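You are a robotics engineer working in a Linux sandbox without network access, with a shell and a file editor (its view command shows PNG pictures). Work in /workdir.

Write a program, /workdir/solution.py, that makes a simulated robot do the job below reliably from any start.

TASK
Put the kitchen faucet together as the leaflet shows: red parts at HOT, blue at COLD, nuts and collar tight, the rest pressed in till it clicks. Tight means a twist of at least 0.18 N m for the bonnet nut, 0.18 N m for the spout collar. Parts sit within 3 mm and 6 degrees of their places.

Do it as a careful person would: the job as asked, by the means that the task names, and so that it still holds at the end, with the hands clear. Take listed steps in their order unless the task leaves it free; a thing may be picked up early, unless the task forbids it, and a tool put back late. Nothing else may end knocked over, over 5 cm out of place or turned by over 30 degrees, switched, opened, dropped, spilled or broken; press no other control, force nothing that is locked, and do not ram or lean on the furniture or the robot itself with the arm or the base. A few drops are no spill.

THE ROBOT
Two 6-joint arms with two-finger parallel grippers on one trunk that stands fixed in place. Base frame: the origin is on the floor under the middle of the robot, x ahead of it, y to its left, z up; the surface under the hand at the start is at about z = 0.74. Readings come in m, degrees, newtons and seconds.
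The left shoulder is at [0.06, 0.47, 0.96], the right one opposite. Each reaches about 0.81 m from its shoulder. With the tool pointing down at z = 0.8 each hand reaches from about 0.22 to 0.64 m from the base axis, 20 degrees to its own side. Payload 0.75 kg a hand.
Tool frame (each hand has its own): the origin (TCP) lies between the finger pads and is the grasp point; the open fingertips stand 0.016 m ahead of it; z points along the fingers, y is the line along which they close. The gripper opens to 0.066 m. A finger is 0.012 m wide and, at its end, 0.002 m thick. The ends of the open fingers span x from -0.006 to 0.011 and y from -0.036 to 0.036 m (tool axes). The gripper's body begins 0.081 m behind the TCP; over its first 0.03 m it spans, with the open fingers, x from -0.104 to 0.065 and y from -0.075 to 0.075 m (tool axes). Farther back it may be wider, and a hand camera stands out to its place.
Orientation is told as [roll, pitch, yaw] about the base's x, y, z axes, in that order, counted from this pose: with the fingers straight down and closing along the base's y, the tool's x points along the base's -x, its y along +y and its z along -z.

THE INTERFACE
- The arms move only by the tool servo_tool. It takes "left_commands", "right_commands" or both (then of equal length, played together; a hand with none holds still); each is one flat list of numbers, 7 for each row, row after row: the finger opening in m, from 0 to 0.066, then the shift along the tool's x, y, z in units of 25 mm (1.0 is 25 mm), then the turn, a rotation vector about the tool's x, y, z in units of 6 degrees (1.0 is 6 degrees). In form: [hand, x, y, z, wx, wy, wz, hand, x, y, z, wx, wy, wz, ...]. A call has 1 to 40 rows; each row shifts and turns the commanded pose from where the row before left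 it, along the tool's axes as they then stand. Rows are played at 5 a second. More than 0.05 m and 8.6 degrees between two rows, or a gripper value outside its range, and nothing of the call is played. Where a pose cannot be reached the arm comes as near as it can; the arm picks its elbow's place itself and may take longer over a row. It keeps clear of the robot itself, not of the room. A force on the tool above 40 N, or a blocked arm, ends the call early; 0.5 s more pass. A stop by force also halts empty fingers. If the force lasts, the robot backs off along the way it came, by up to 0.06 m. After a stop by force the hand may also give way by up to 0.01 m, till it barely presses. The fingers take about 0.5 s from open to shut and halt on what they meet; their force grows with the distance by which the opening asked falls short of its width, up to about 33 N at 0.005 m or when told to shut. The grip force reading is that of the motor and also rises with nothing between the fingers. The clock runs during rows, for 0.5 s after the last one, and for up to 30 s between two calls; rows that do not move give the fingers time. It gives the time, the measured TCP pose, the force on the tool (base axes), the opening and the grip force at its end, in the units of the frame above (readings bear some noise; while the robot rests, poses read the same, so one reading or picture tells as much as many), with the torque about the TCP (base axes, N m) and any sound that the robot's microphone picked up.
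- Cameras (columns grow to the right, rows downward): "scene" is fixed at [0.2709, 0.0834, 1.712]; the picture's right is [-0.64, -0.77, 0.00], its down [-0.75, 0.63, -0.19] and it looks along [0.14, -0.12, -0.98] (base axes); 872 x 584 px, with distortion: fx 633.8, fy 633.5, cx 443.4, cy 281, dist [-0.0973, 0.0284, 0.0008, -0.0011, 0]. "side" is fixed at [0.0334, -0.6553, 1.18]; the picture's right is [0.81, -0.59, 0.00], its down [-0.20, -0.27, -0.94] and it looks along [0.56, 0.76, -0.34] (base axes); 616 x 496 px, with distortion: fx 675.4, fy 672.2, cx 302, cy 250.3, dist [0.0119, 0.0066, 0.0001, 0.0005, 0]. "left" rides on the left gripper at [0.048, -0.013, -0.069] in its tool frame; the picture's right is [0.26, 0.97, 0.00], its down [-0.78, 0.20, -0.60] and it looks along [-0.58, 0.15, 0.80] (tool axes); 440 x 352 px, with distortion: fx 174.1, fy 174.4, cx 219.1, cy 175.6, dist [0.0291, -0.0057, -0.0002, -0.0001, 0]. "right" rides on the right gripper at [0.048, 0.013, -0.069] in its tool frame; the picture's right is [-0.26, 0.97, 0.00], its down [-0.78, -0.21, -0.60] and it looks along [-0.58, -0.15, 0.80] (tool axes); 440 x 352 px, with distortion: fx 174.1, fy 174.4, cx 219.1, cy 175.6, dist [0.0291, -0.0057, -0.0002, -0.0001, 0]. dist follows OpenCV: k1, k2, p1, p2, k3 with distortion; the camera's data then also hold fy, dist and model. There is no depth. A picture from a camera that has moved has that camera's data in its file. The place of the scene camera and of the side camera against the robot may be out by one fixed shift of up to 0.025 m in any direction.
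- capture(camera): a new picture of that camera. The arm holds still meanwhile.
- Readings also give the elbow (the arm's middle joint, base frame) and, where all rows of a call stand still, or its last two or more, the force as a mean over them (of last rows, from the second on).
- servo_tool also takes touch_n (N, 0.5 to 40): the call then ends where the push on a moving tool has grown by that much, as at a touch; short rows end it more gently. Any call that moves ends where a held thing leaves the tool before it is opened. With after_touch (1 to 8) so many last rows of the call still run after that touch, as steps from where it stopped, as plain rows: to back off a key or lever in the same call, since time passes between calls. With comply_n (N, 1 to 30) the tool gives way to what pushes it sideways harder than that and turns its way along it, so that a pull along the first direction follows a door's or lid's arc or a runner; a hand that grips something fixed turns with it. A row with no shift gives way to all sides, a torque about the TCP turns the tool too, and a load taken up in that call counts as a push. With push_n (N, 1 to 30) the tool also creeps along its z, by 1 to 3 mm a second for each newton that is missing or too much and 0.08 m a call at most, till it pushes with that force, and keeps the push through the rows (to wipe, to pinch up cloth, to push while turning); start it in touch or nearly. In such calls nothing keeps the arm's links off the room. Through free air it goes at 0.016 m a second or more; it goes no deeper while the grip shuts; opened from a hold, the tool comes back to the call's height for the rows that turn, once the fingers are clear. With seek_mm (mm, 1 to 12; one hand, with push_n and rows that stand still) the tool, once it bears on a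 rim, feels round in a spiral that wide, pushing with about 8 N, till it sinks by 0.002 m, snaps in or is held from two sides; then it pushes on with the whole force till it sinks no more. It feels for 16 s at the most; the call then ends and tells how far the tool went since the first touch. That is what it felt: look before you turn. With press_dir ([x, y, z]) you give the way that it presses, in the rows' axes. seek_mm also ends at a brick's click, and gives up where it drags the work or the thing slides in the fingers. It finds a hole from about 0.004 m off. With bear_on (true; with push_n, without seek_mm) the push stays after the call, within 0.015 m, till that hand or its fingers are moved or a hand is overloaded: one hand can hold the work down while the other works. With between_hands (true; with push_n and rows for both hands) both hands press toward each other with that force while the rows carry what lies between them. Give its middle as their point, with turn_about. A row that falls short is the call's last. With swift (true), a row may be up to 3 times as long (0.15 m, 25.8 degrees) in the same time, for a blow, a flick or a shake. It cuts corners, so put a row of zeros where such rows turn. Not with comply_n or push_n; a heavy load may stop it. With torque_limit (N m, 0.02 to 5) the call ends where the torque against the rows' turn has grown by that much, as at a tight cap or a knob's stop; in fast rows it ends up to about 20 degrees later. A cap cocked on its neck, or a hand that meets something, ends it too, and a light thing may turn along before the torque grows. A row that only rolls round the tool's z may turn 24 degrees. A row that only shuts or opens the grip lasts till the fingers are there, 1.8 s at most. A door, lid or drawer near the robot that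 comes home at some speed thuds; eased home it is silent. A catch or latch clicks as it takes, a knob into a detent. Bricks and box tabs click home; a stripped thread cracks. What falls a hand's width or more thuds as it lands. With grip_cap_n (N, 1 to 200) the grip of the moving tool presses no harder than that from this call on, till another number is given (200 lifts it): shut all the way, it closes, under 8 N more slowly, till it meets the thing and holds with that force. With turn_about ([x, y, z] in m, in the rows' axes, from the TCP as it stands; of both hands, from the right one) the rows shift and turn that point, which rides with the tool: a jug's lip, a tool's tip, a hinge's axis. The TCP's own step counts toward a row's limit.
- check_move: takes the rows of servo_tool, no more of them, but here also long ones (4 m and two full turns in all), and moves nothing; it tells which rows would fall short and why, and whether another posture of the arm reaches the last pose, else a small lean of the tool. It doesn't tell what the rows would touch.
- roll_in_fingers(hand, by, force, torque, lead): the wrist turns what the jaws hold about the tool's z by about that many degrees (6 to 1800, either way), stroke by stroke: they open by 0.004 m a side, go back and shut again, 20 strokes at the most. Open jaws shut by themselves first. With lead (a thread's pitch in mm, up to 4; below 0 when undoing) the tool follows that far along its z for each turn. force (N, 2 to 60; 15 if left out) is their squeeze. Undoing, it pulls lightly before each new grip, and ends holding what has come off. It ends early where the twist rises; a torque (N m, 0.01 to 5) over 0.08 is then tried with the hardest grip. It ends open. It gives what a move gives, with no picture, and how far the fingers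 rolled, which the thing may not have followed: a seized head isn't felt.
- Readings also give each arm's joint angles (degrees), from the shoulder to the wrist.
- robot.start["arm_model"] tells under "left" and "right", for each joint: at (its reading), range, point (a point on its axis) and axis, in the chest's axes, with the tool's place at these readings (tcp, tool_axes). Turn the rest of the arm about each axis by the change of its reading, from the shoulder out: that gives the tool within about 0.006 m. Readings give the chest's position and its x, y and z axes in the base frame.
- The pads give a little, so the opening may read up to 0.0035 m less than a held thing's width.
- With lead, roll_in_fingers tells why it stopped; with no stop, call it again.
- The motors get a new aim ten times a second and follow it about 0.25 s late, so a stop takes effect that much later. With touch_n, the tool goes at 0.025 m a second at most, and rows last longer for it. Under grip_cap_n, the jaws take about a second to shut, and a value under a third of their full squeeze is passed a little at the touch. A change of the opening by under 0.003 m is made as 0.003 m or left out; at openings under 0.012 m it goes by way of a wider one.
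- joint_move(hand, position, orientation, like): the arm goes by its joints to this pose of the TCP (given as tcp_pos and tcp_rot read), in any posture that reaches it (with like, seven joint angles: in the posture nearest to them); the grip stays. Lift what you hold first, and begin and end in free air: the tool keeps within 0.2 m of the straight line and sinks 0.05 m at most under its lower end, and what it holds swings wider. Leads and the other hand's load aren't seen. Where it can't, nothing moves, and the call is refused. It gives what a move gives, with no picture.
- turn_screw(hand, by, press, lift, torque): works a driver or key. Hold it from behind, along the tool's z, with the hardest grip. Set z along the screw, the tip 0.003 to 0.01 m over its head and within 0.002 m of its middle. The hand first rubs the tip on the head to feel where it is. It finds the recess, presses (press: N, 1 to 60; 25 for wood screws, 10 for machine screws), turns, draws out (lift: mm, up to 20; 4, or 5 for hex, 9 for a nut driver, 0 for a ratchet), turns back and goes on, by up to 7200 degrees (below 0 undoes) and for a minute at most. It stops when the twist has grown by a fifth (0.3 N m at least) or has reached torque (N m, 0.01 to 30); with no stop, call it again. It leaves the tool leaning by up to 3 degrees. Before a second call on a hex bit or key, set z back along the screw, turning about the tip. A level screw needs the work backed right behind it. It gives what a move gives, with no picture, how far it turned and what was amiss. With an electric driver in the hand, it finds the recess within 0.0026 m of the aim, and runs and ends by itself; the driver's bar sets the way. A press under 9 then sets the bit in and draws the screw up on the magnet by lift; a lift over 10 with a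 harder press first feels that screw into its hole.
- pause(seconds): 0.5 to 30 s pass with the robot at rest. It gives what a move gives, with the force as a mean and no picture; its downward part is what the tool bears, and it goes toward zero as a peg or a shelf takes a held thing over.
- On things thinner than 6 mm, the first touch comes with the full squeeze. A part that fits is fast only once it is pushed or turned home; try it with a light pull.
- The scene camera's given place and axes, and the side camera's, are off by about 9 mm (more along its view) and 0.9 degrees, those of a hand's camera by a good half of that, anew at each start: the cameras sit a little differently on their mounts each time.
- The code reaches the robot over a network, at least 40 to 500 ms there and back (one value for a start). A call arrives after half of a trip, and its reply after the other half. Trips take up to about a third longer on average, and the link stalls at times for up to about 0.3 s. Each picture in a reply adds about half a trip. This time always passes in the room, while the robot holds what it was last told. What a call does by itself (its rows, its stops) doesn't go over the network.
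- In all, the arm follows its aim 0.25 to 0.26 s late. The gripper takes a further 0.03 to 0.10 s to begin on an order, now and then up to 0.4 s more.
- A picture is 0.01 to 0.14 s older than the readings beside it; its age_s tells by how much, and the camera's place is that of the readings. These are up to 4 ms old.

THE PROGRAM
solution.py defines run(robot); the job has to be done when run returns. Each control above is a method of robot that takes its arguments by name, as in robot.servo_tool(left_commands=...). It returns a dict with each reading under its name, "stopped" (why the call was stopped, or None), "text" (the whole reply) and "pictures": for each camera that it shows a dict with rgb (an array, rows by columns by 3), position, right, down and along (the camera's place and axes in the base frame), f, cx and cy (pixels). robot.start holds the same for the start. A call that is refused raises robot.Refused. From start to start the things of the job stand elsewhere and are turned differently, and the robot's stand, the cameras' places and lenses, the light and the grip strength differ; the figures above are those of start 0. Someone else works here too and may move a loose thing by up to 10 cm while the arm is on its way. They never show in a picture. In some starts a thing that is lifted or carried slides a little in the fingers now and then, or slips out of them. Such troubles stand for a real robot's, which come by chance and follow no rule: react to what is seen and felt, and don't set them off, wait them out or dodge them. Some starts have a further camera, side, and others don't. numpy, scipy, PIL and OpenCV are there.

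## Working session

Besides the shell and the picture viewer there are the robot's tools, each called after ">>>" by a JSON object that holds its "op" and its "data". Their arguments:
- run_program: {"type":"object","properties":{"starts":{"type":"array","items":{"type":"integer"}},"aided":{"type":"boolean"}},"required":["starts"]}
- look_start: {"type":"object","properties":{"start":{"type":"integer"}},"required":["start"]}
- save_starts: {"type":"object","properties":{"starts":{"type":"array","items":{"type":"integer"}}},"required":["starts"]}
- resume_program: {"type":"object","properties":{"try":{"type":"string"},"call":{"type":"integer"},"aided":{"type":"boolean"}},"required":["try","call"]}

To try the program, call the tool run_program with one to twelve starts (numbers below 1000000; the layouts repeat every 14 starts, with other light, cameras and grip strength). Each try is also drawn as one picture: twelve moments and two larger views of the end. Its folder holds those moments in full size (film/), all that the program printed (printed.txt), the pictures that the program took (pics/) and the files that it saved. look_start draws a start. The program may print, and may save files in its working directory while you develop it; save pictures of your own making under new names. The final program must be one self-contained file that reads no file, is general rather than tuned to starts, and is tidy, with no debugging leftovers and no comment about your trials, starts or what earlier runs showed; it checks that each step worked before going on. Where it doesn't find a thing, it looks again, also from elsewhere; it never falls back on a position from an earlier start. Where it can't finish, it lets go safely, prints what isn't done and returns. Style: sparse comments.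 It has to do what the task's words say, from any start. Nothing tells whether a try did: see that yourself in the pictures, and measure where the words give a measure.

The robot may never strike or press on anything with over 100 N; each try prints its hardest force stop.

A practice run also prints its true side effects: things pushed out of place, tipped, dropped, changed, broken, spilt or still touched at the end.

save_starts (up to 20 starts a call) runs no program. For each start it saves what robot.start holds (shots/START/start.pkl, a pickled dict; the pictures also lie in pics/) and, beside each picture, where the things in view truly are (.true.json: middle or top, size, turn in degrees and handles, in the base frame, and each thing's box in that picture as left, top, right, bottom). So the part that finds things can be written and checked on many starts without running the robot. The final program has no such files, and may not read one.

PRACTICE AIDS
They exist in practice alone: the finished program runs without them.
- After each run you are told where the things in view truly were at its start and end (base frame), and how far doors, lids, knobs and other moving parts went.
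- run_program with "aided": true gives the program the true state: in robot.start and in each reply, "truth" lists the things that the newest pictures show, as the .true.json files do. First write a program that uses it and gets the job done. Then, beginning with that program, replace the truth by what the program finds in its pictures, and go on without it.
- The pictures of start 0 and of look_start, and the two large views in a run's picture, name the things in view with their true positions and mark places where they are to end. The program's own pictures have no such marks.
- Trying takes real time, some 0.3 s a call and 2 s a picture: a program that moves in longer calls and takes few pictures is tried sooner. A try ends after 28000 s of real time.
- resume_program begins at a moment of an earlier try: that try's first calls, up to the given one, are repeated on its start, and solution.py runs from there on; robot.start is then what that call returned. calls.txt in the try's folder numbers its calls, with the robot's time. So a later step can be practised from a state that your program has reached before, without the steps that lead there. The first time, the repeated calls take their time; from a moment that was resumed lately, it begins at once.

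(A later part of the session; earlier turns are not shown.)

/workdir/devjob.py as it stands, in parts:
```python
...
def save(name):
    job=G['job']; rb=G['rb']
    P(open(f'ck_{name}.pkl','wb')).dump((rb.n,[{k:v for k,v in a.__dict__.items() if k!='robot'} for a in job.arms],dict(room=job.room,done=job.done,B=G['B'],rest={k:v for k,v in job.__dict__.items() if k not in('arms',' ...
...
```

```bash
cd /workdir && cmp solution.py old/solution_069.py && echo same && ls runs | grep 069 && ls runs/069_start350 runs/069_start350/film
```

```text
same
069_start350
069_start351
069_start352
069_start353
069_start354
069_start355
069_start356
069_start357
069_start358
069_start359
069_start360
069_start361
runs/069_start350:
calls.txt
film
film.png
pics
printed.txt
solution.py

runs/069_start350/film:
00_0s.png
01_59s.png
02_151s.png
03_237s.png
04_376s.png
05_621s.png
06_850s.png
07_1121s.png
08_1390s.png
09_1664s.png
10_1697s.png
11_1972s.png
```

View /workdir/runs/069_start351/film.png

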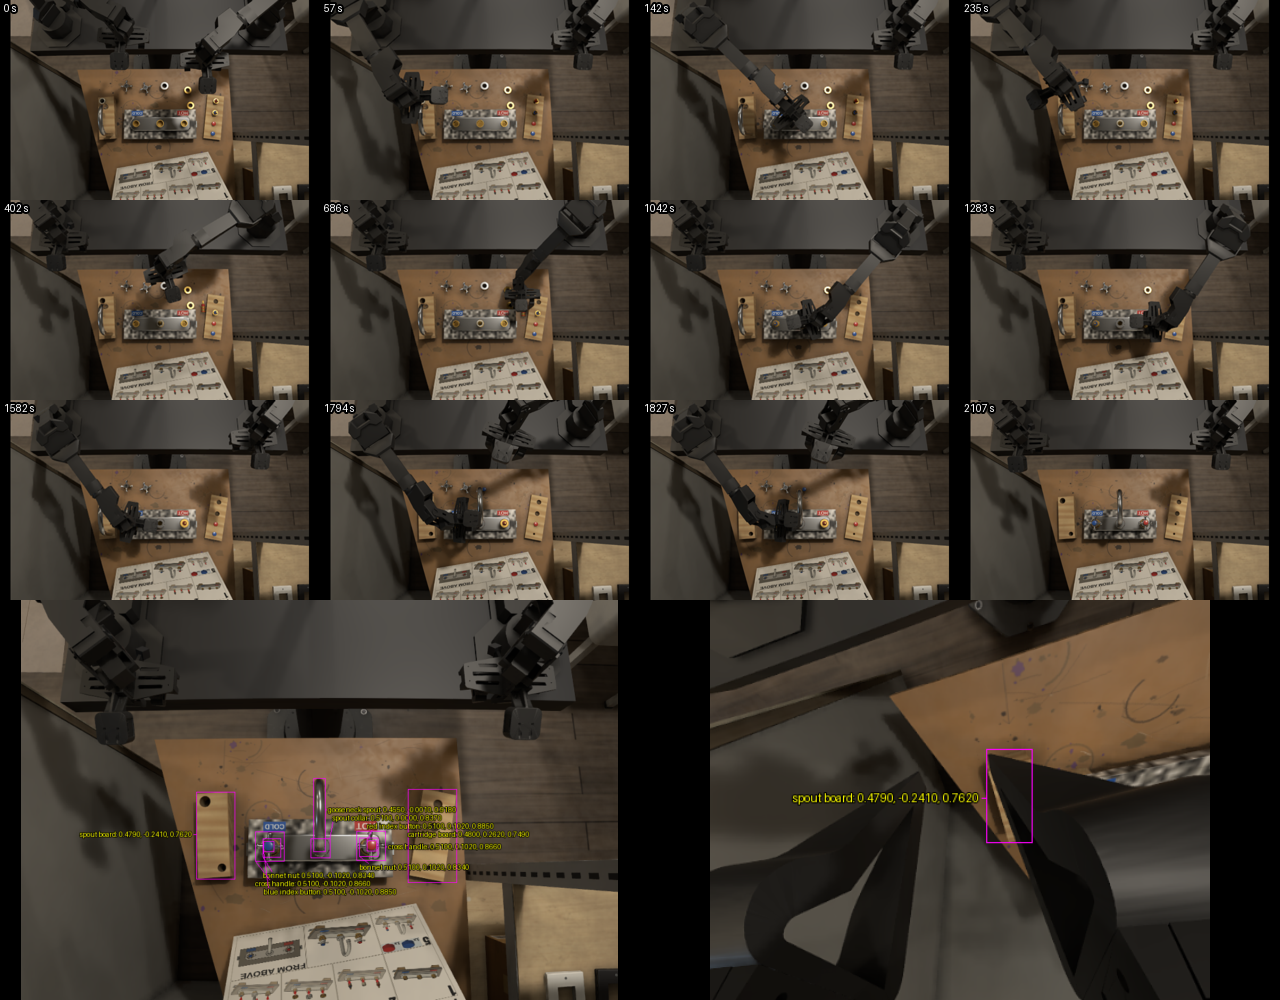

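```bash
cd /workdir
python - <<'E'
import glob
from PIL import Image, ImageDraw
tiles=[]
for s in range(350,362):
    f=sorted(glob.glob(f'runs/069_start{s}/film/*.png'))
    im=Image.open(f[-1]).convert('RGB'); print(s,f[-1],im.size)
    tiles.append((s,im))
W,H=420,282
M=Image.new('RGB',(W*4,H*3))
for i,(s,im) in enumerate(tiles):
    t=im.resize((W,H),Image.LANCZOS); ImageDraw.Draw(t).text((4,4),str(s),fill=(255,255,0)); M.paste(t,((i%4)*W,(i//4)*H))
M.save('ends_069.png')
E
for s in 350 351 356 358 359 360; do echo "== $s"; cat runs/069_start$s/printed.txt | cut -c1-200 | head -12; grep -n -i "left the tool\|stopped\|thud" runs/069_start$s/calls.txt | grep -vi "touch" | cut -c1-220 | head -8; done; head -5 runs/069_start350/calls.txt; cat t130.py
```

```text
350 runs/069_start350/film/11_1972s.png (640, 400)
351 runs/069_start351/film/11_2107s.png (640, 400)
352 runs/069_start352/film/11_1682s.png (640, 400)
353 runs/069_start353/film/11_1877s.png (640, 400)
354 runs/069_start354/film/11_1480s.png (640, 400)
355 runs/069_start355/film/11_1673s.png (640, 400)
356 runs/069_start356/film/11_1831s.png (640, 400)
357 runs/069_start357/film/11_1519s.png (640, 400)
358 runs/069_start358/film/11_1740s.png (640, 400)
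359 runs/069_start359/film/11_2025s.png (640, 400)
360 runs/069_start360/film/11_1704s.png (640, 400)
361 runs/069_start361/film/11_1536s.png (640, 400)
== 350
spout collar: the spout collar isn't in its place
bonnet nut: stopped in row 12 (right hand): the held thing left the tool; the commanded pose is now the measured one
The faucet is together.
== 351
red cartridge: the red cartridge isn't in its place
red cartridge: the red cartridge isn't in its place
red cartridge: the red cartridge isn't in its place
The faucet is together.
== 356
spout collar: the spout collar isn't in its place
The faucet is together.
== 358
spout collar: stopped in row 10 (right hand): the held thing left the tool; the commanded pose is now the measured one
The faucet is together.
== 359
cross handle: the cross handle isn't in its place
The faucet is together.
== 360
spout collar: the spout collar isn't in its place
The faucet is together.
1 1.6 s joint_move
2 3.0 s joint_move
3 4.7 s joint_move
4 6.1 s joint_move
5 9.1 s servo_tool
import json,glob,os,numpy as np,sys
run=sys.argv[1]; t0,t1=float(sys.argv[2]),float(sys.argv[3])
calls=[l.split() for l in open(f'runs/{run}/calls.txt') if l[0].isdigit()]
caps=[c for c in calls if c[3]=='capture']
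F=sorted((f for f in glob.glob(f'runs/{run}/pics/*.json') if not os.path.basename(f).startswith('000') and 'true' not in f),key=lambda f:int(os.path.basename(f).split('_')[0]))
print(len(caps),len(F))
for c in calls:
    if t0<float(c[1])<t1:
        s=''
        if c[3]=='capture':
            f=F[caps.index(c)]; j=json.load(open(f)); j=j.get('camera',j); s=os.path.basename(f)+' '+str(np.round(j['position'],3))+' '+str(np.round(j['along'],2))
        print(*c,s)
```

View /workdir/ends_069.png

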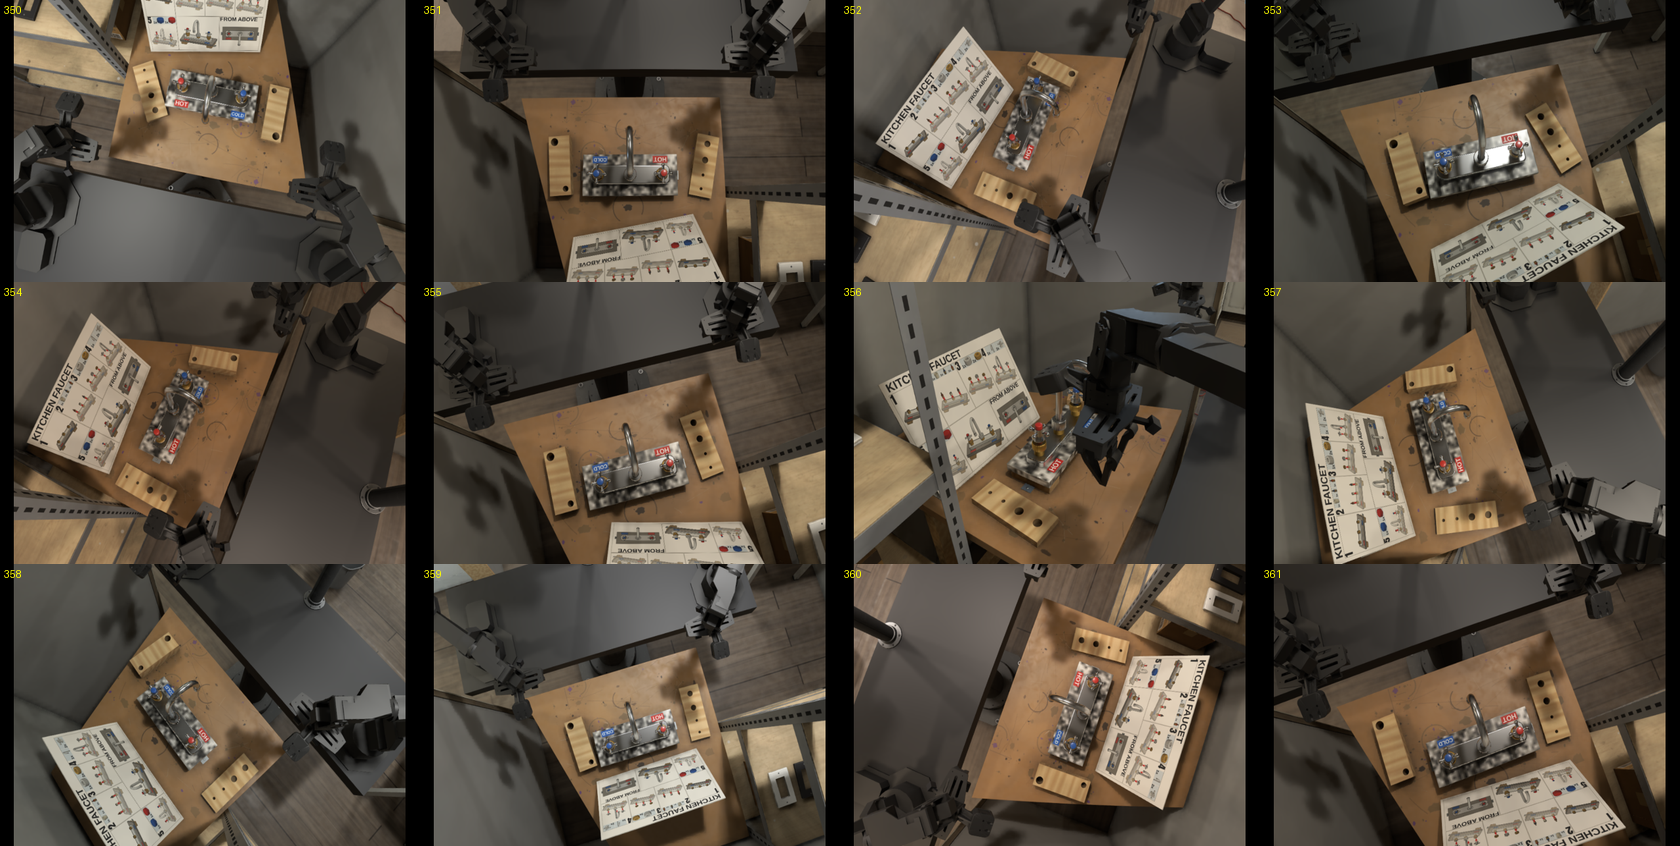

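```bash
cd /workdir && python t130.py 069_start351 0 720 | grep -i "capture\|^[0-9]* [0-9]*$" | cut -c1-120; grep -n "isn't in its place" solution.py; ls runs/069_start351/pics | wc -l
```

```text
219 219
6 8.6 s capture 007_left.json [0.316 0.113 1.104] [ 0.66 -0.02 -0.75]
7 8.9 s capture 008_left.json [0.316 0.113 1.104] [ 0.66 -0.02 -0.75]
9 15.4 s capture 011_left.json [0.429 0.249 1.1  ] [ 0.16 -0.58 -0.8 ]
11 22.3 s capture 014_left.json [0.405 0.1   1.106] [ 0.27  0.52 -0.81]
13 25.9 s capture 016_left.json [0.25  0.166 1.016] [ 0.6   0.02 -0.8 ]
15 30.0 s capture 019_left.json [0.296 0.098 0.994] [ 0.25 -0.56 -0.79]
17 35.2 s capture 022_left.json [0.303 0.008 1.005] [ 0.43  0.4  -0.81]
19 39.4 s capture 024_left.json [0.395 0.1   0.995] [ 0.64 -0.36 -0.68]
21 41.6 s capture 027_left.json [0.449 0.084 0.962] [ 0.69 -0.6  -0.39]
24 50.1 s capture 031_right.json [ 0.315 -0.112  1.104] [ 0.66  0.02 -0.75]
25 50.4 s capture 032_right.json [ 0.315 -0.112  1.104] [ 0.66  0.02 -0.75]
27 57.1 s capture 035_right.json [ 0.438 -0.248  1.1  ] [ 0.15  0.56 -0.82]
29 64.0 s capture 038_right.json [ 0.406 -0.094  1.097] [ 0.28 -0.56 -0.78]
31 67.4 s capture 040_right.json [ 0.251 -0.169  1.008] [ 0.61 -0.04 -0.79]
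33 71.2 s capture 043_right.json [ 0.299 -0.094  0.99 ] [ 0.25  0.53 -0.81]
35 76.5 s capture 046_right.json [ 0.303 -0.005  0.997] [ 0.45 -0.42 -0.79]
37 80.7 s capture 048_right.json [ 0.398 -0.1    0.988] [ 0.64  0.33 -0.69]
39 82.7 s capture 051_right.json [ 0.45  -0.081  0.954] [ 0.68  0.6  -0.42]
41 117.8 s capture 054_right.json [ 0.32  -0.229  0.869] [ 0.86 -0.29 -0.41]
43 119.4 s capture 056_right.json [ 0.327 -0.231  0.855] [ 0.86 -0.29 -0.42]
46 122.5 s capture 059_right.json [ 0.334 -0.233  0.84 ] [ 0.86 -0.29 -0.41]
53 132.3 s capture 068_right.json [ 0.33  -0.236  0.878] [ 0.86 -0.29 -0.42]
55 142.4 s capture 071_right.json [ 0.444 -0.047  0.924] [ 0.72  0.54 -0.43]
58 145.2 s capture 074_right.json [ 0.445 -0.048  0.913] [ 0.72  0.55 -0.42]
68 158.9 s capture 086_right.json [ 0.434 -0.059  0.912] [ 0.72  0.54 -0.43]
71 169.8 s capture 090_left.json [0.333 0.303 0.89 ] [ 0.74 -0.39 -0.54]
73 171.8 s capture 092_left.json [0.336 0.299 0.858] [ 0.74 -0.38 -0.55]
78 176.7 s capture 097_left.json [0.341 0.296 0.846] [ 0.74 -0.4  -0.54]
82 184.2 s capture 102_left.json [0.313 0.122 1.111] [ 0.66  0.1  -0.74]
84 189.1 s capture 104_left.json [0.413 0.26  1.104] [ 0.26 -0.56 -0.79]
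86 196.0 s capture 107_left.json [0.4   0.109 1.105] [ 0.16  0.56 -0.81]
88 199.7 s capture 109_left.json [0.237 0.172 1.015] [ 0.58  0.13 -0.8 ]
90 203.7 s capture 111_left.json [0.275 0.106 0.992] [ 0.34 -0.51 -0.79]
92 208.9 s capture 114_left.json [0.295 0.014 1.006] [ 0.35  0.47 -0.81]
94 212.9 s capture 116_left.json [0.375 0.103 0.995] [ 0.69 -0.24 -0.68]
96 215.2 s capture 118_left.json [0.426 0.084 0.963] [ 0.79 -0.47 -0.4 ]
99 224.3 s capture 122_right.json [ 0.311 -0.117  1.102] [ 0.67 -0.1  -0.74]
101 228.7 s capture 124_right.json [ 0.418 -0.258  1.102] [ 0.24  0.53 -0.82]
103 235.3 s capture 127_right.json [ 0.4   -0.105  1.096] [ 0.18 -0.59 -0.78]
105 238.8 s capture 129_right.json [ 0.239 -0.172  1.009] [ 0.59 -0.15 -0.79]
107 242.6 s capture 131_right.json [ 0.28  -0.104  0.988] [ 0.34  0.48 -0.81]
109 247.8 s capture 134_right.json [ 0.295 -0.012  0.996] [ 0.37 -0.5  -0.78]
111 251.8 s capture 136_right.json [ 0.377 -0.102  0.989] [ 0.69  0.22 -0.69]
113 253.9 s capture 138_right.json [ 0.429 -0.083  0.953] [ 0.78  0.47 -0.41]
116 294.1 s capture 142_left.json [0.411 0.347 0.883] [ 0.01 -0.78 -0.62]
118 299.0 s capture 144_left.json [0.325 0.294 0.882] [ 0.74 -0.27 -0.62]
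120 303.6 s capture 147_left.json [0.346 0.196 0.884] [ 0.5   0.59 -0.64]
122 317.3 s capture 149_left.json [0.321 0.281 0.888] [ 0.81 -0.19 -0.55]
124 319.1 s capture 151_left.json [0.331 0.277 0.86 ] [ 0.82 -0.19 -0.55]
130 325.0 s capture 158_left.json [0.335 0.276 0.844] [ 0.82 -0.18 -0.55]
135 333.0 s capture 163_left.json [0.334 0.277 0.883] [ 0.81 -0.19 -0.56]
137 339.9 s capture 166_left.json [0.448 0.145 0.953] [ 0.68 -0.48 -0.55]
143 345.9 s capture 172_left.json [0.45  0.145 0.939] [ 0.68 -0.48 -0.55]
149 352.3 s capture 178_left.json [0.445 0.15  0.952] [ 0.73 -0.52 -0.45]
154 356.6 s capture 183_left.json [0.447 0.149 0.952] [ 0.73 -0.52 -0.45]
164 371.6 s capture 194_left.json [0.435 0.158 0.947] [ 0.72 -0.51 -0.46]
166 372.9 s capture 196_left.json [0.42  0.158 0.964] [ 0.73 -0.51 -0.46]
168 374.3 s capture 198_left.json [0.39  0.156 0.995] [ 0.73 -0.51 -0.46]
170 377.2 s capture 200_left.json [0.326 0.108 1.106] [ 0.64 -0.2  -0.74]
172 381.9 s capture 203_left.json [0.451 0.229 1.1  ] [ 0.   -0.61 -0.79]
174 388.9 s capture 205_left.json [0.398 0.084 1.102] [ 0.39  0.44 -0.81]
176 392.7 s capture 207_left.json [0.252 0.159 1.012] [ 0.59 -0.12 -0.8 ]
178 396.8 s capture 209_left.json [0.312 0.079 0.99 ] [ 0.1  -0.6  -0.79]
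180 402.0 s capture 212_left.json [ 0.297 -0.006  1.   ] [ 0.52  0.28 -0.81]
182 406.3 s capture 214_left.json [0.405 0.09  0.992] [ 0.54 -0.51 -0.68]
184 408.4 s capture 216_left.json [0.465 0.075 0.956] [ 0.52 -0.75 -0.4 ]
187 417.8 s capture 219_right.json [ 0.329 -0.108  1.101] [ 0.64  0.18 -0.75]
189 422.3 s capture 221_right.json [ 0.454 -0.227  1.1  ] [-0.02  0.57 -0.82]
191 428.9 s capture 224_right.json [ 0.398 -0.082  1.095] [ 0.4  -0.47 -0.78]
193 432.4 s capture 226_right.json [ 0.254 -0.161  1.008] [ 0.59  0.11 -0.8 ]
195 436.2 s capture 228_right.json [ 0.314 -0.078  0.987] [ 0.09  0.57 -0.82]
197 441.4 s capture 230_right.json [0.298 0.004 0.995] [ 0.54 -0.3  -0.79]
199 445.7 s capture 232_right.json [ 0.407 -0.092  0.987] [ 0.52  0.49 -0.7 ]
201 447.5 s capture 234_right.json [ 0.468 -0.074  0.952] [ 0.5   0.75 -0.43]
204 487.7 s capture 238_left.json [0.43  0.285 0.876] [-0.03 -0.79 -0.62]
206 493.4 s capture 240_left.json [0.342 0.236 0.876] [ 0.72 -0.31 -0.62]
208 497.8 s capture 242_left.json [0.357 0.138 0.878] [ 0.53  0.56 -0.64]
211 516.5 s capture 246_left.json [0.375 0.181 0.89 ] [-0.02  0.09 -1.  ]
214 519.5 s capture 249_left.json [0.396 0.186 0.858] [-0.01  0.09 -1.  ]
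220 525.5 s capture 255_left.json [0.406 0.188 0.848] [-0.    0.11 -0.99]
228 547.4 s capture 264_left.json [0.336 0.115 1.099] [ 0.64  0.11 -0.76]
230 552.1 s capture 266_left.json [0.44  0.261 1.097] [ 0.27 -0.54 -0.79]
232 559.0 s capture 268_left.json [0.432 0.109 1.096] [ 0.14  0.57 -0.81]
234 562.5 s capture 270_left.json [0.265 0.171 1.008] [ 0.57  0.16 -0.8 ]
236 566.5 s capture 272_left.json [0.302 0.105 0.987] [ 0.36 -0.48 -0.8 ]
238 572.0 s capture 274_left.json [0.323 0.012 0.999] [ 0.33  0.48 -0.81]
240 576.3 s capture 277_left.json [0.403 0.102 0.989] [ 0.7  -0.21 -0.69]
242 578.3 s capture 279_left.json [0.452 0.083 0.956] [ 0.8  -0.44 -0.4 ]
245 587.4 s capture 282_right.json [ 0.337 -0.117  1.101] [ 0.66 -0.12 -0.74]
247 591.9 s capture 284_right.json [ 0.442 -0.258  1.098] [ 0.25  0.51 -0.82]
249 598.5 s capture 286_right.json [ 0.429 -0.107  1.095] [ 0.16 -0.6  -0.78]
251 602.0 s capture 288_right.json [ 0.266 -0.173  1.008] [ 0.59 -0.18 -0.79]
253 605.8 s capture 290_right.json [ 0.302 -0.104  0.987] [ 0.35  0.47 -0.81]
255 611.0 s capture 293_right.json [ 0.323 -0.015  0.994] [ 0.36 -0.51 -0.78]
257 615.0 s capture 295_right.json [ 0.405 -0.102  0.986] [ 0.7   0.2  -0.69]
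259 617.1 s capture 297_right.json [ 0.455 -0.083  0.954] [ 0.79  0.45 -0.41]
262 657.3 s capture 301_left.json [0.462 0.287 0.872] [-0.02 -0.78 -0.62]
264 662.9 s capture 303_left.json [0.373 0.237 0.87 ] [ 0.73 -0.29 -0.62]
266 668.1 s capture 305_left.json [0.392 0.138 0.873] [ 0.52  0.57 -0.64]
268 679.8 s capture 307_left.json [0.323 0.168 0.837] [ 0.92  0.22 -0.32]
270 681.8 s capture 309_left.json [0.346 0.176 0.807] [ 0.92  0.21 -0.32]
276 687.7 s capture 316_left.json [0.355 0.182 0.794] [ 0.92  0.21 -0.32]
282 696.8 s capture 322_left.json [0.356 0.179 0.835] [ 0.93  0.21 -0.31]
284 704.8 s capture 324_left.json [0.325 0.099 0.891] [-0.26 -0.07 -0.96]
1022:        return Lost(f"the {self.shape.name} isn't in its place")
446
```

```bash
cd /workdir && sed -n 1826,1900p solution.py; cat mont.py
```

```text
            self.set_down(arm, spot, stance)

    def pick(self, arm, thing, grasp):
        """Takes a thing, unless it turns out to stand elsewhere."""
        shape, recipe = thing.shape, RECIPES[thing.shape]
        goal = lambda back=0.: backed(thing.T @ grasp, back)
        self.travel(arm, approach(shape, goal()), thing.opening)
        if not self.locate(arm, thing, True):
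            return False
        for back, pace in ((.016, .012), (0, .006)):
            arm.move(goal(back), pace)
            arm.settle(goal(back), within=(.8 if back == 0 else 2) * MM)
            self.locate(arm, thing)
        arm.settle(goal(), within=MM, tries=2)
        with contextlib.suppress(Trouble):
            arm.grip(0, grip_cap_n=7)
        arm.grip(0, grip_cap_n=200)
        if not thing.fills(arm.width):
            arm.failures.append(goal())
            self.let_go(arm, recipe)
            raise thing.lost()
        arm.thing, arm.held, thing.state = thing, inv(arm.tool) @ thing.T, HELD
        arm.held[1, 3] -= apply(arm.held @ grasp, PAD)[1]
        arm.gripped = arm.held
        self.draw_out(arm, thing)
        start = arm.tool
        for lift in (.02, .04, .06, .115)[:4 if shape is SPOUT else 2]:
            arm.move(raised(start, lift), .008, load=0)
        self.inspect(arm)
        return True

    def draw_out(self, arm, thing):
        """Slides a thing that has just been gripped from under the slab's edge."""
        middle = thing.place[:3, 3]
        edge = np.r_[np.clip(middle[:2], *SLAB_BOX[:, :2]), middle[2]]
        if middle[2] < SLAB - .02 and norm(middle - edge) > 0:
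            away = (middle - edge) / norm(middle - edge)
            depth = .004 + ((edge - apply(thing.T, thing.shape.points)) @ away).max()
            if depth > 0:
                arm.move(pose(depth * away + 2 * MM * UP) @ arm.tool, .006, load=0)

    def let_go(self, arm, recipe):
        arm.grip(recipe.opening)
        arm.thing = None
        self.withdraw(arm, .03)

    def set_down(self, arm, spot, stance):
        thing = arm.thing
        if thing.toppled or stance.tilt:
            arm.held = arm.gripped = inv(squared(thing.shape, inv(arm.held)))
        if self.berth(arm, thing, inv(arm.held), spot, stance)[1] is None:
            _, spot, stance = self.resting_place(arm, thing, inv(arm.held))
        yaw = self.berth(arm, thing, inv(arm.held), spot, stance)[1]
        if yaw is None:
            raise Trouble(f"no room to put the {thing.shape.name} down")
        down = Descent(arm, upright(spot, yaw) @ stance.rest)
        self.travel(arm, down.at(.03))
        self.inspect(arm)
        doubtful = bool(thing.toppled or thing.pinch or stance.tilt)
        for z in (.006,) if doubtful else (.008, .002):
            arm.move(down.at(z), .006)
            if down.level > z + .007:
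                raise Lost(f"something stands where the {thing.shape.name} was to be put down")
            arm.settle(down.at(z), down.foot)
        down.push(-.002)
        T = arm.tool @ arm.held @ inv(stance.rest)
        thing.state, thing.doubtful, thing.pinch = LOOSE, doubtful, None
        thing.lay(upright([*T[:2, 3], TABLE], yaw_of(T)), stance)
        self.let_go(arm, RECIPES[thing.shape])

    def put_aside(self, arm):
        if arm.thing.shape is SPOUT:
            return self.put_back(arm)
        self.set_down(arm, *self.resting_place(arm, arm.thing, inv(arm.held))[1:])

import cv2, numpy as np, sys
def mont(files,out='v/a.png',cols=3,s=1.0,crop=None,label=True):
    ims=[]
    for f in files:
        im=cv2.imread(f) if isinstance(f,str) else f
        if crop: im=im[crop[1]:crop[3],crop[0]:crop[2]]
        im=cv2.resize(im,None,fx=s,fy=s,interpolation=cv2.INTER_CUBIC if s>1 else cv2.INTER_AREA)
        if label and isinstance(f,str): cv2.putText(im,f.split('/')[-1][:-4],(3,14),0,0.5,(0,255,0),1)
        ims.append(im)
    H=max(i.shape[0] for i in ims); W=max(i.shape[1] for i in ims)
    cols=min(cols,len(ims)); rows=(len(ims)+cols-1)//cols
    c=np.zeros((rows*H,cols*W,3),np.uint8)
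    for j,im in enumerate(ims): c[(j//cols)*H:(j//cols)*H+im.shape[0],(j%cols)*W:(j%cols)*W+im.shape[1]]=im
    cv2.imwrite(out,c)
if __name__=='__main__':
    mont(sys.argv[3:],cols=int(sys.argv[1]),s=float(sys.argv[2]))
def grid(f,s=2,crop=None,step=20,gamma=0.7):
    im=cv2.imread(f) if isinstance(f,str) else f
    x0,y0,x1,y1=crop or (0,0,im.shape[1],im.shape[0])
    im=(255*(im[y0:y1,x0:x1]/255.)**gamma).astype(np.uint8)
    im=cv2.resize(im,None,fx=s,fy=s,interpolation=cv2.INTER_CUBIC)
    for x in range(-(-x0//step)*step,x1,step):
        X=int((x-x0+.5)*s); cv2.putText(im,str(x),(X-10,12),0,0.35,(0,255,0),1)
        for y in range(-(-y0//step)*step,y1,step): cv2.circle(im,(X,int((y-y0+.5)*s)),1,(0,255,0),-1)
    for y in range(-(-y0//step)*step,y1,step): cv2.putText(im,str(y),(0,int((y-y0+.5)*s)+4),0,0.35,(0,255,0),1)
    return im
```

```bash
cd /workdir && P=runs/069_start351/pics && python mont.py 4 0.95 $P/090_left.png $P/092_left.png $P/097_left.png $P/144_left.png $P/158_left.png $P/163_left.png $P/166_left.png $P/172_left.png $P/178_left.png $P/183_left.png $P/194_left.png $P/196_left.png $P/198_left.png $P/240_left.png $P/255_left.png $P/303_left.png; python t130.py 069_start351 160 186; python t130.py 069_start351 336 378;  python t130.py 069_start351 515 548
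```

```text
219 219
69 166.6 s servo_tool 
70 169.7 s servo_tool 
71 169.8 s capture 090_left.json [0.333 0.303 0.89 ] [ 0.74 -0.39 -0.54]
72 171.7 s servo_tool 
73 171.8 s capture 092_left.json [0.336 0.299 0.858] [ 0.74 -0.38 -0.55]
74 173.7 s servo_tool 
75 174.7 s servo_tool 
76 175.7 s servo_tool 
77 176.6 s servo_tool 
78 176.7 s capture 097_left.json [0.341 0.296 0.846] [ 0.74 -0.4  -0.54]
79 178.4 s servo_tool 
80 180.6 s servo_tool 
81 184.2 s servo_tool 
82 184.2 s capture 102_left.json [0.313 0.122 1.111] [ 0.66  0.1  -0.74]
219 219
136 339.8 s servo_tool 
137 339.9 s capture 166_left.json [0.448 0.145 0.953] [ 0.68 -0.48 -0.55]
138 341.9 s servo_tool 
139 342.9 s servo_tool 
140 343.9 s servo_tool 
141 344.8 s servo_tool 
142 345.8 s servo_tool 
143 345.9 s capture 172_left.json [0.45  0.145 0.939] [ 0.68 -0.48 -0.55]
144 348.3 s servo_tool 
145 349.3 s servo_tool 
146 350.3 s servo_tool 
147 351.3 s servo_tool 
148 352.2 s servo_tool 
149 352.3 s capture 178_left.json [0.445 0.15  0.952] [ 0.73 -0.52 -0.45]
150 353.5 s servo_tool 
151 354.5 s servo_tool 
152 355.5 s servo_tool 
153 356.5 s servo_tool 
154 356.6 s capture 183_left.json [0.447 0.149 0.952] [ 0.73 -0.52 -0.45]
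155 358.4 s servo_tool 
156 360.8 s servo_tool 
157 361.9 s servo_tool 
158 363.1 s servo_tool 
159 364.3 s servo_tool 
160 365.5 s servo_tool 
161 367.3 s servo_tool 
162 369.5 s servo_tool 
163 371.5 s servo_tool 
164 371.6 s capture 194_left.json [0.435 0.158 0.947] [ 0.72 -0.51 -0.46]
165 372.8 s servo_tool 
166 372.9 s capture 196_left.json [0.42  0.158 0.964] [ 0.73 -0.51 -0.46]
167 374.2 s servo_tool 
168 374.3 s capture 198_left.json [0.39  0.156 0.995] [ 0.73 -0.51 -0.46]
169 377.1 s servo_tool 
170 377.2 s capture 200_left.json [0.326 0.108 1.106] [ 0.64 -0.2  -0.74]
219 219
210 516.5 s servo_tool 
211 516.5 s capture 246_left.json [0.375 0.181 0.89 ] [-0.02  0.09 -1.  ]
212 518.5 s servo_tool 
213 519.5 s servo_tool 
214 519.5 s capture 249_left.json [0.396 0.186 0.858] [-0.01  0.09 -1.  ]
215 521.4 s servo_tool 
216 522.4 s servo_tool 
217 523.4 s servo_tool 
218 524.4 s servo_tool 
219 525.4 s servo_tool 
220 525.5 s capture 255_left.json [0.406 0.188 0.848] [-0.    0.11 -0.99]
221 526.5 s servo_tool 
222 527.5 s servo_tool 
223 534.2 s servo_tool 
224 535.4 s servo_tool 
225 537.2 s servo_tool 
226 539.2 s servo_tool 
227 547.4 s servo_tool 
228 547.4 s capture 264_left.json [0.336 0.115 1.099] [ 0.64  0.11 -0.76]
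```

View /workdir/v/a.png

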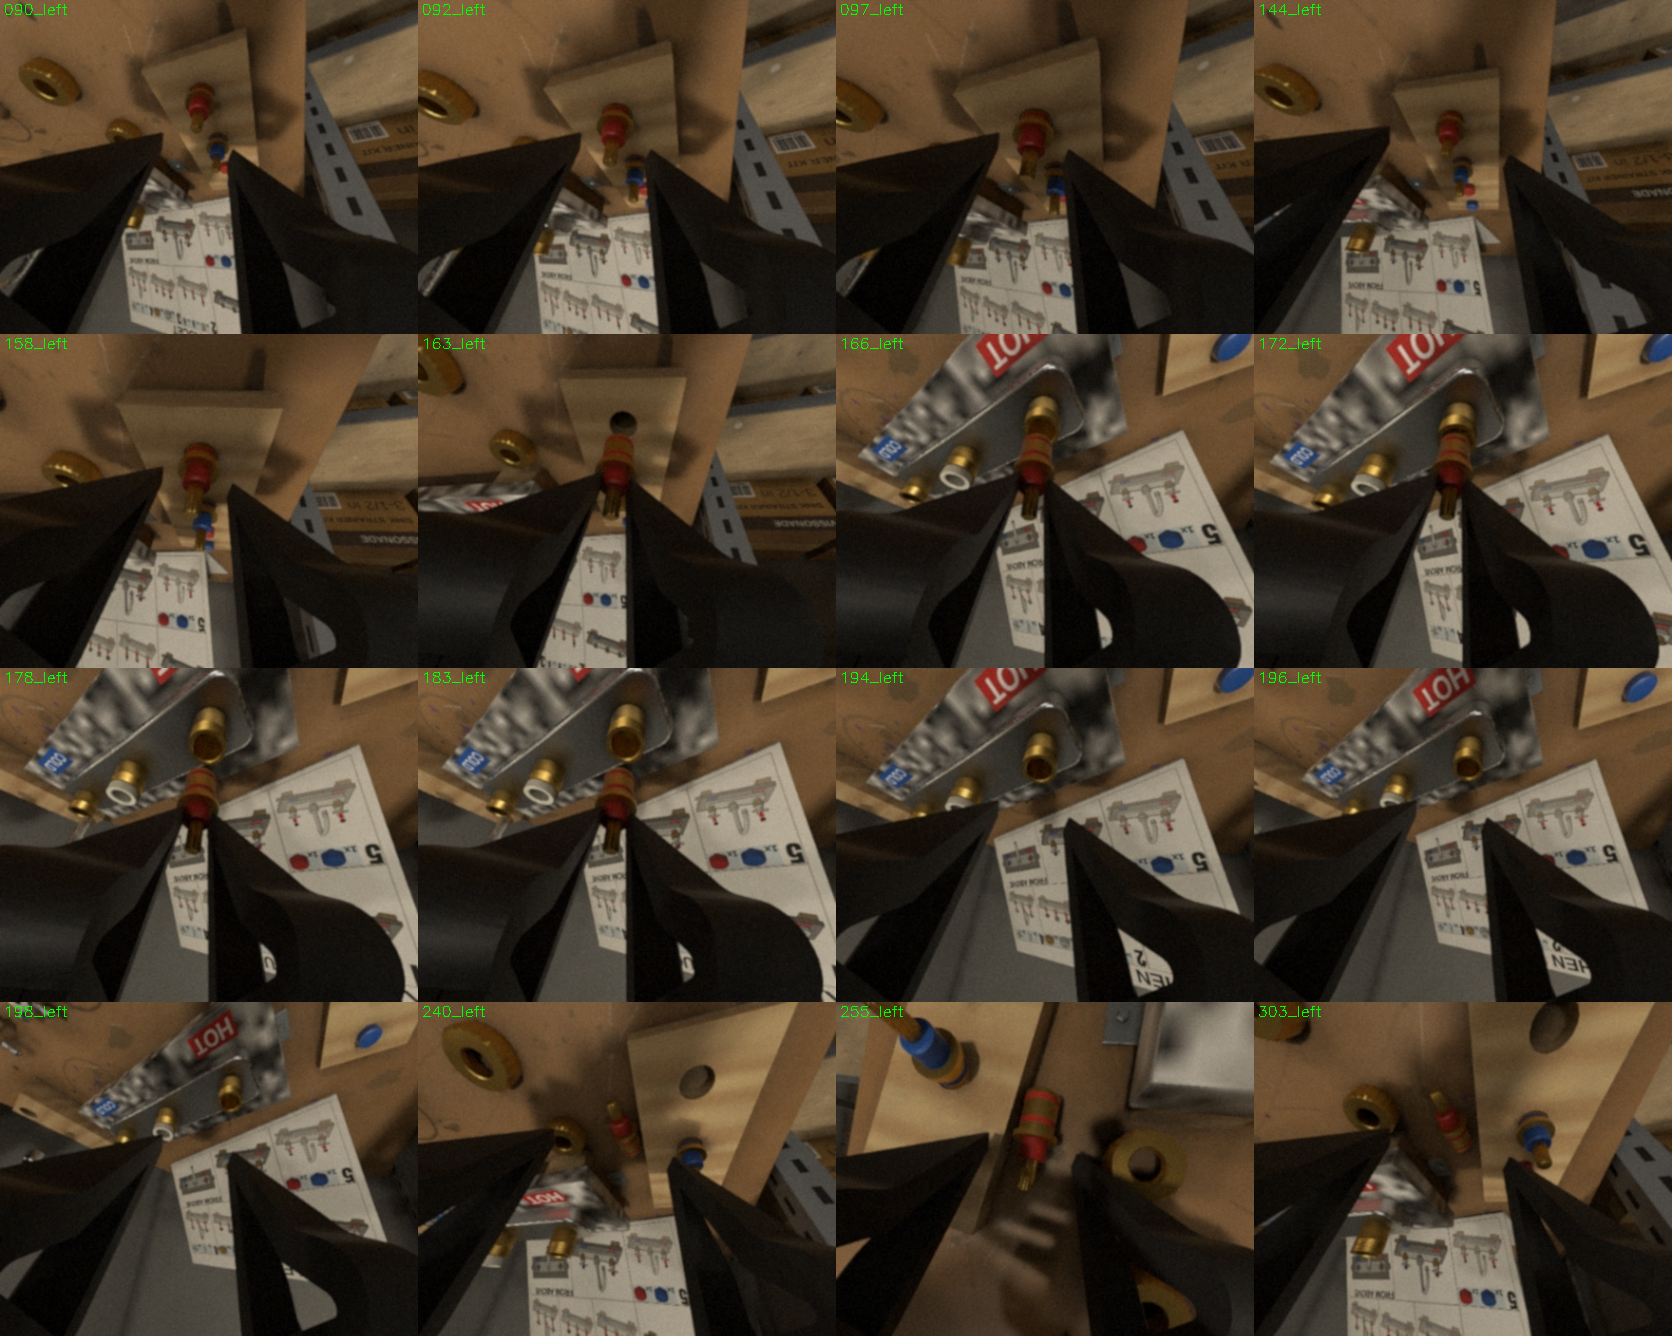

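```bash
cd /workdir && sed -n 1900,2062p solution.py; grep -n "class Descent" -A62 solution.py
```

```text
    def put_back(self, arm):
        """Stands the spout in its board again, as it would topple on the table."""
        board, rim = next(t for t in self.room.things if t.shape is SPOUT_BOARD), SPOUT_BOARD.box[1, 2] - HOLES[SPOUT][1][2]
        watcher = self.bring(Descent(arm, self.room.holes(SPOUT)[0]), rim)
        pic = self.look(watcher)
        board.T = Fit([(pic, pic.T)], SPOUT_BOARD, board.T, spread([9, 9, .3], [.3, .3, 8])).T
        down = Descent(arm, self.room.holes(SPOUT)[0])
        self.align(down, rim + .006, watcher)
        if down.enter(rim - .003, 0):
            down.push(0)
        if down.level > .01:
            raise Trouble("the spout won't go back into its board")
        arm.thing.T, arm.thing.state = down.T, LOOSE
        self.let_go(arm, RECIPES[SPOUT])

    def bring(self, down, top):
        """Carries the held part over a place. For the spout, the other hand comes to watch, and is returned."""
        watcher = self.other(down.arm) if down.arm.thing.shape is SPOUT else None
        self.travel(down.arm, down.at(top + .018 + SLIDE * bool(watcher)))
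        if watcher:
            self.go(watcher, station(watcher, *WATCH), OPEN)
        return watcher

    def release(self, arm, port, home=False):
        """Leaves the held part on a port."""
        thing, T = arm.thing, arm.tool @ arm.held
        thing.lay(upright(port + T[2, 3] * UP, yaw_of(T)), thing.shape)
        thing.state, thing.home = SEATED, home
        self.let_go(arm, RECIPES[thing.shape])
        return thing

    def finish(self, thing, port):
        """Tightens or presses a part that needs it and makes sure, if need be from a second view, that it's home."""
        recipe = RECIPES[thing.shape]
        if recipe.finish == "screw":
            self.screw(thing, port)
        elif recipe.finish == "click" and not thing.home and thing.shape is not SPOUT:
            self.check(self.arm, thing, port)
            thing.home = thing.skew < 4 * DEG and self.tamp(thing, port)
        arm, rises = self.arm, []
        for back in (0, .03, .06):
            if back:
                self.go(arm, pose([-back / 2, 0, back / 2]) @ arm.tool)
            rise = self.check(arm, thing, port)
            if rise is not None and rise < .0028 and thing.skew < 6 * DEG and (thing.home or recipe.finish != "click"):
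                thing.T, thing.state = upright(recipe.seat(port), thing.yaw), FITTED
                return
            rises += [] if rise is None else [rise]
        if not rises:
            raise thing.lost()
        thing.state = SEATED if recipe.finish == "screw" else LOOSE
        raise Trouble(f"the {thing.shape.name} isn't home")

    def insert(self, arm, port):
        """Seats the held part on a port, and tells whether it could also be pressed home."""
        shape, recipe = arm.thing.shape, RECIPES[arm.thing.shape]
        strain, yaw = self.berth(arm, arm.thing, inv(arm.held), recipe.seat(port))
        if strain == np.inf:
            self.put_aside(arm)
            raise Trouble(f"the {shape.name} sits askew in the fingers")
        mouth = upright(port + PORT_TOP * UP, yaw)
        watcher = self.bring(Descent(arm, mouth), self.room.top(port) - PORT_TOP)
        for attempt in range(4):
            down = Descent(arm, mouth)
            self.align(down, recipe.hover, watcher)
            arm.sounds.clear()
            if all(down.enter(rim, recipe.rest) for rim in recipe.rims):
                down.push(recipe.rest)
                if watcher:
                    self.align(down, recipe.rest, watcher)
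                if not len(recipe.rims) and not down.press(recipe, 8):
                    down.nestle()
                home = down.press(recipe, recipe.force)
                if home or not recipe.holds(arm.width) or attempt and down.level < recipe.rest + MM:
                    return home
            down.push(down.level)
            down.push(recipe.hover + .003)
        if shape in STANCES:
            thing = arm.thing
            self.put_aside(arm)
            thing.doubtful = True
        raise Trouble(f"the {shape.name} won't go in")

    def tamp(self, thing, port):
        """Presses a seated part home with the fingertips, which stand as they did when they let it go."""
        arm, recipe = self.arm, RECIPES[thing.shape]
        up, tips = arm.held[:3, 2], finger_section(0, 1, 0) * [1, 0, 1]
        arm.held = pose(tips[(tips @ up).argmin()] - thing.shape.height * up, arm.held[:3, :3])
        down = Descent(arm, upright(port + PORT_TOP * UP, thing.yaw))
        self.travel(arm, down.at(recipe.rest + .015), .008)
        self.look(arm)
        arm.move(down.at(recipe.rest + .004), .004)
        arm.settle(down.at(recipe.rest + .004), down.foot)
        arm.sounds.clear()
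        home = down.press(recipe, 36)
        down.push(recipe.rest + .005)
        self.let_go(arm, recipe)
        return home

    def align(self, down, z, watcher):
        arm = down.arm
        for i in range(4):
            self.inspect(arm, watcher)
            miss = arm.miss(down.at(z), down.foot)
            if i and norm(miss[:2]) < (.5 + .3 * i) * MM and abs(miss[2]) < 2 * MM and norm(miss[3:]) < 1.5 * DEG:
                return
            if norm(miss[:3]) > 4 * MM or norm(miss[3:]) > 3 * DEG:
                arm.move(down.at(z), .005)
            arm.settle(down.at(z), down.foot, .5 * MM)

    def strokes(self, thing, port):
        """The arm, the lean and the azimuths for the longest easy stroke round a port."""
        recipe, options = RECIPES[thing.shape], []
        home, body = pose(recipe.seat(port)), gripper_points(recipe.opening)
        for arm, lean in itertools.product(self.arms, recipe.leans):
            azimuths = arm.azimuth(port) + np.arange(60, -61, -10) * DEG
            grasps = [home @ recipe.grasp(a, lean) for a in azimuths]
            strains = np.array([self.room.strain(arm, [T, backed(T, .03)], body, thing) for T in grasps])
            for i, j in itertools.combinations(range(len(azimuths)), 2):
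                if j > i + 1:
                    stroke = np.linspace(azimuths[i], azimuths[j], (j - i + 3) // 2)
                    options.append((strains[i:j + 1].max() ** 1.5 + 20 / (j - i), arm, lean, stroke))
        strain, *best = min(options, key=first)
        if strain == np.inf:
            raise Trouble(f"no room to turn the {thing.shape.name}")
        return best

    def screw(self, thing, port):
        """Turns a nut down stroke by stroke, till it has twice held out against the grip."""
        recipe = RECIPES[thing.shape]
        arm, lean, azimuths = self.strokes(thing, port)
        at = lambda azimuth: pose(thing.p) @ recipe.grasp(azimuth, lean)
        steps = lambda a, b: np.linspace(a, b, 2 + int(abs(b - a) / (7.5 * DEG)))[1:]
        arc = lambda a, b: [q for q in (arm.inverse(at(x)) for x in steps(a, b)) if q is not None]
        self.arm, turned, tight, twists = arm, 0., 0, []
        thing.T = upright(port + np.clip(thing.p[2], PORT_TOP + recipe.home, PORT_TOP + recipe.rest) * UP)
        self.travel(arm, backed(at(azimuths[0]), .03), recipe.opening)
        arm.move(at(azimuths[0]), .01)
        self.look(arm)
        while tight < 2:
            if turned > 2000 * DEG:
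                raise Trouble(f"the {thing.shape.name} doesn't get tight")
            arm.settle(at(azimuths[0]), within=1.2 * MM, tries=2)
            arm.grip(0, grip_cap_n=21 if turned < 1300 * DEG else 200)
            if not recipe.holds(arm.width):
                arm.grip(recipe.opening)
                self.withdraw(arm)
                if self.check(arm, thing, port) is None:
                    raise thing.lost()
                raise Trouble(f"the fingers missed the {thing.shape.name}")
            for a, b in zip(azimuths, azimuths[1:]):
                arm.follow(arc(a, b), load=-3 * UP * (turned < 200 * DEG))
                twists.append(arm.torque[2])
                turned += a - b
                tight += int(np.clip((twists[-1] - np.clip(np.median(twists), .08, .2)) / TIGHT, 0, 2))
                thing.T[2, 3] = max(thing.p[2] - PITCH * (a - b), PORT_TOP + recipe.home)
                if tight >= 2:
                    break
            arm.follow(arc(a, b)[-1:], load=0, opening=recipe.opening, rest=3)
            if tight < 2:
                arm.follow(arc(b, azimuths[0]))
        self.withdraw(arm, .03)
1427:class Descent:
1428-    """A held part that goes straight down toward a pose, with heights counted from there."""
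1429-
1430-    def __init__(self, arm, T):
1431-        self.arm, self.T = arm, T
1432-
1433-    def at(self, z):
1434-        return raised(self.T, z) @ inv(self.arm.held)
1435-
1436-    @property
1437-    def foot(self):
1438-        return self.arm.held[:3, 3]
1439-
1440-    @property
1441-    def level(self):
1442-        return apply(self.arm.tool, self.foot)[2] - self.T[2, 3]
1443-
1444-    def push(self, z, force=0):
1445-        self.arm.move(self.at(z), .004, load=-force * UP, tip=self.foot)
1446-
1447-    def enter(self, rim, rest):
1448-        """Takes the foot past a rim, feeling for the hole if it catches."""
1449-        caught = lambda: self.level > max(rim - .0035, (rim + rest) / 2)
1450-        self.push(max(rim - .005, rest))
1451-        if caught():
1452-            self.push(self.level, 3)
1453-        if caught():
1454-            self.arm.seek()
1455-        return not caught()
1456-
1457-    def nestle(self):
1458-        """Feels for a shallow hole, and goes on from the pose in which the part found it."""
1459-        self.arm.seek()
1460-        self.T = raised(self.arm.tool @ self.arm.held, -self.level)
1461-
1462-    def press(self, recipe, most):
1463-        """Presses the part on, harder and harder, and tells whether it got to where it should."""
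1464-        depth = self.level
1465-        with contextlib.suppress(Trouble):
1466-            for force in range(4, most + 1, 4):
1467-                if self.arm.sounds or recipe.finish == "push" and force > 18 and depth < recipe.home + MM:
1468-                    break
1469-                self.push(min(self.level, recipe.rest), force)
1470-                depth = self.level
1471-            self.push(depth)
1472-        if recipe.finish == "click":
1473-            return bool(self.arm.sounds)
1474-        return depth < (recipe.rest if recipe.finish == "screw" else recipe.home) + .003
1475-
1476-
1477-class Job:
1478-    def __init__(self, robot):
1479-        self.robot, self.arms, self.room = robot, [Arm(robot, side) for side in ("left", "right")], Room()
1480-        self.arm, self.done, self.surveys, self.faults = None, 0, 0, (Trouble, robot.Refused)
1481-
1482-    def begin(self):
1483-        for arm in self.arms:
1484-            arm.fold()
1485-            arm.jump(arm.inverse(station(arm, *PARK)))
1486-        self.persist("finding the faucet", self.survey)
1487-
1488-    def persist(self, name, action, *args):
1489-        """Tries an action anew after each trouble, looking round first if a thing has gone astray."""
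```

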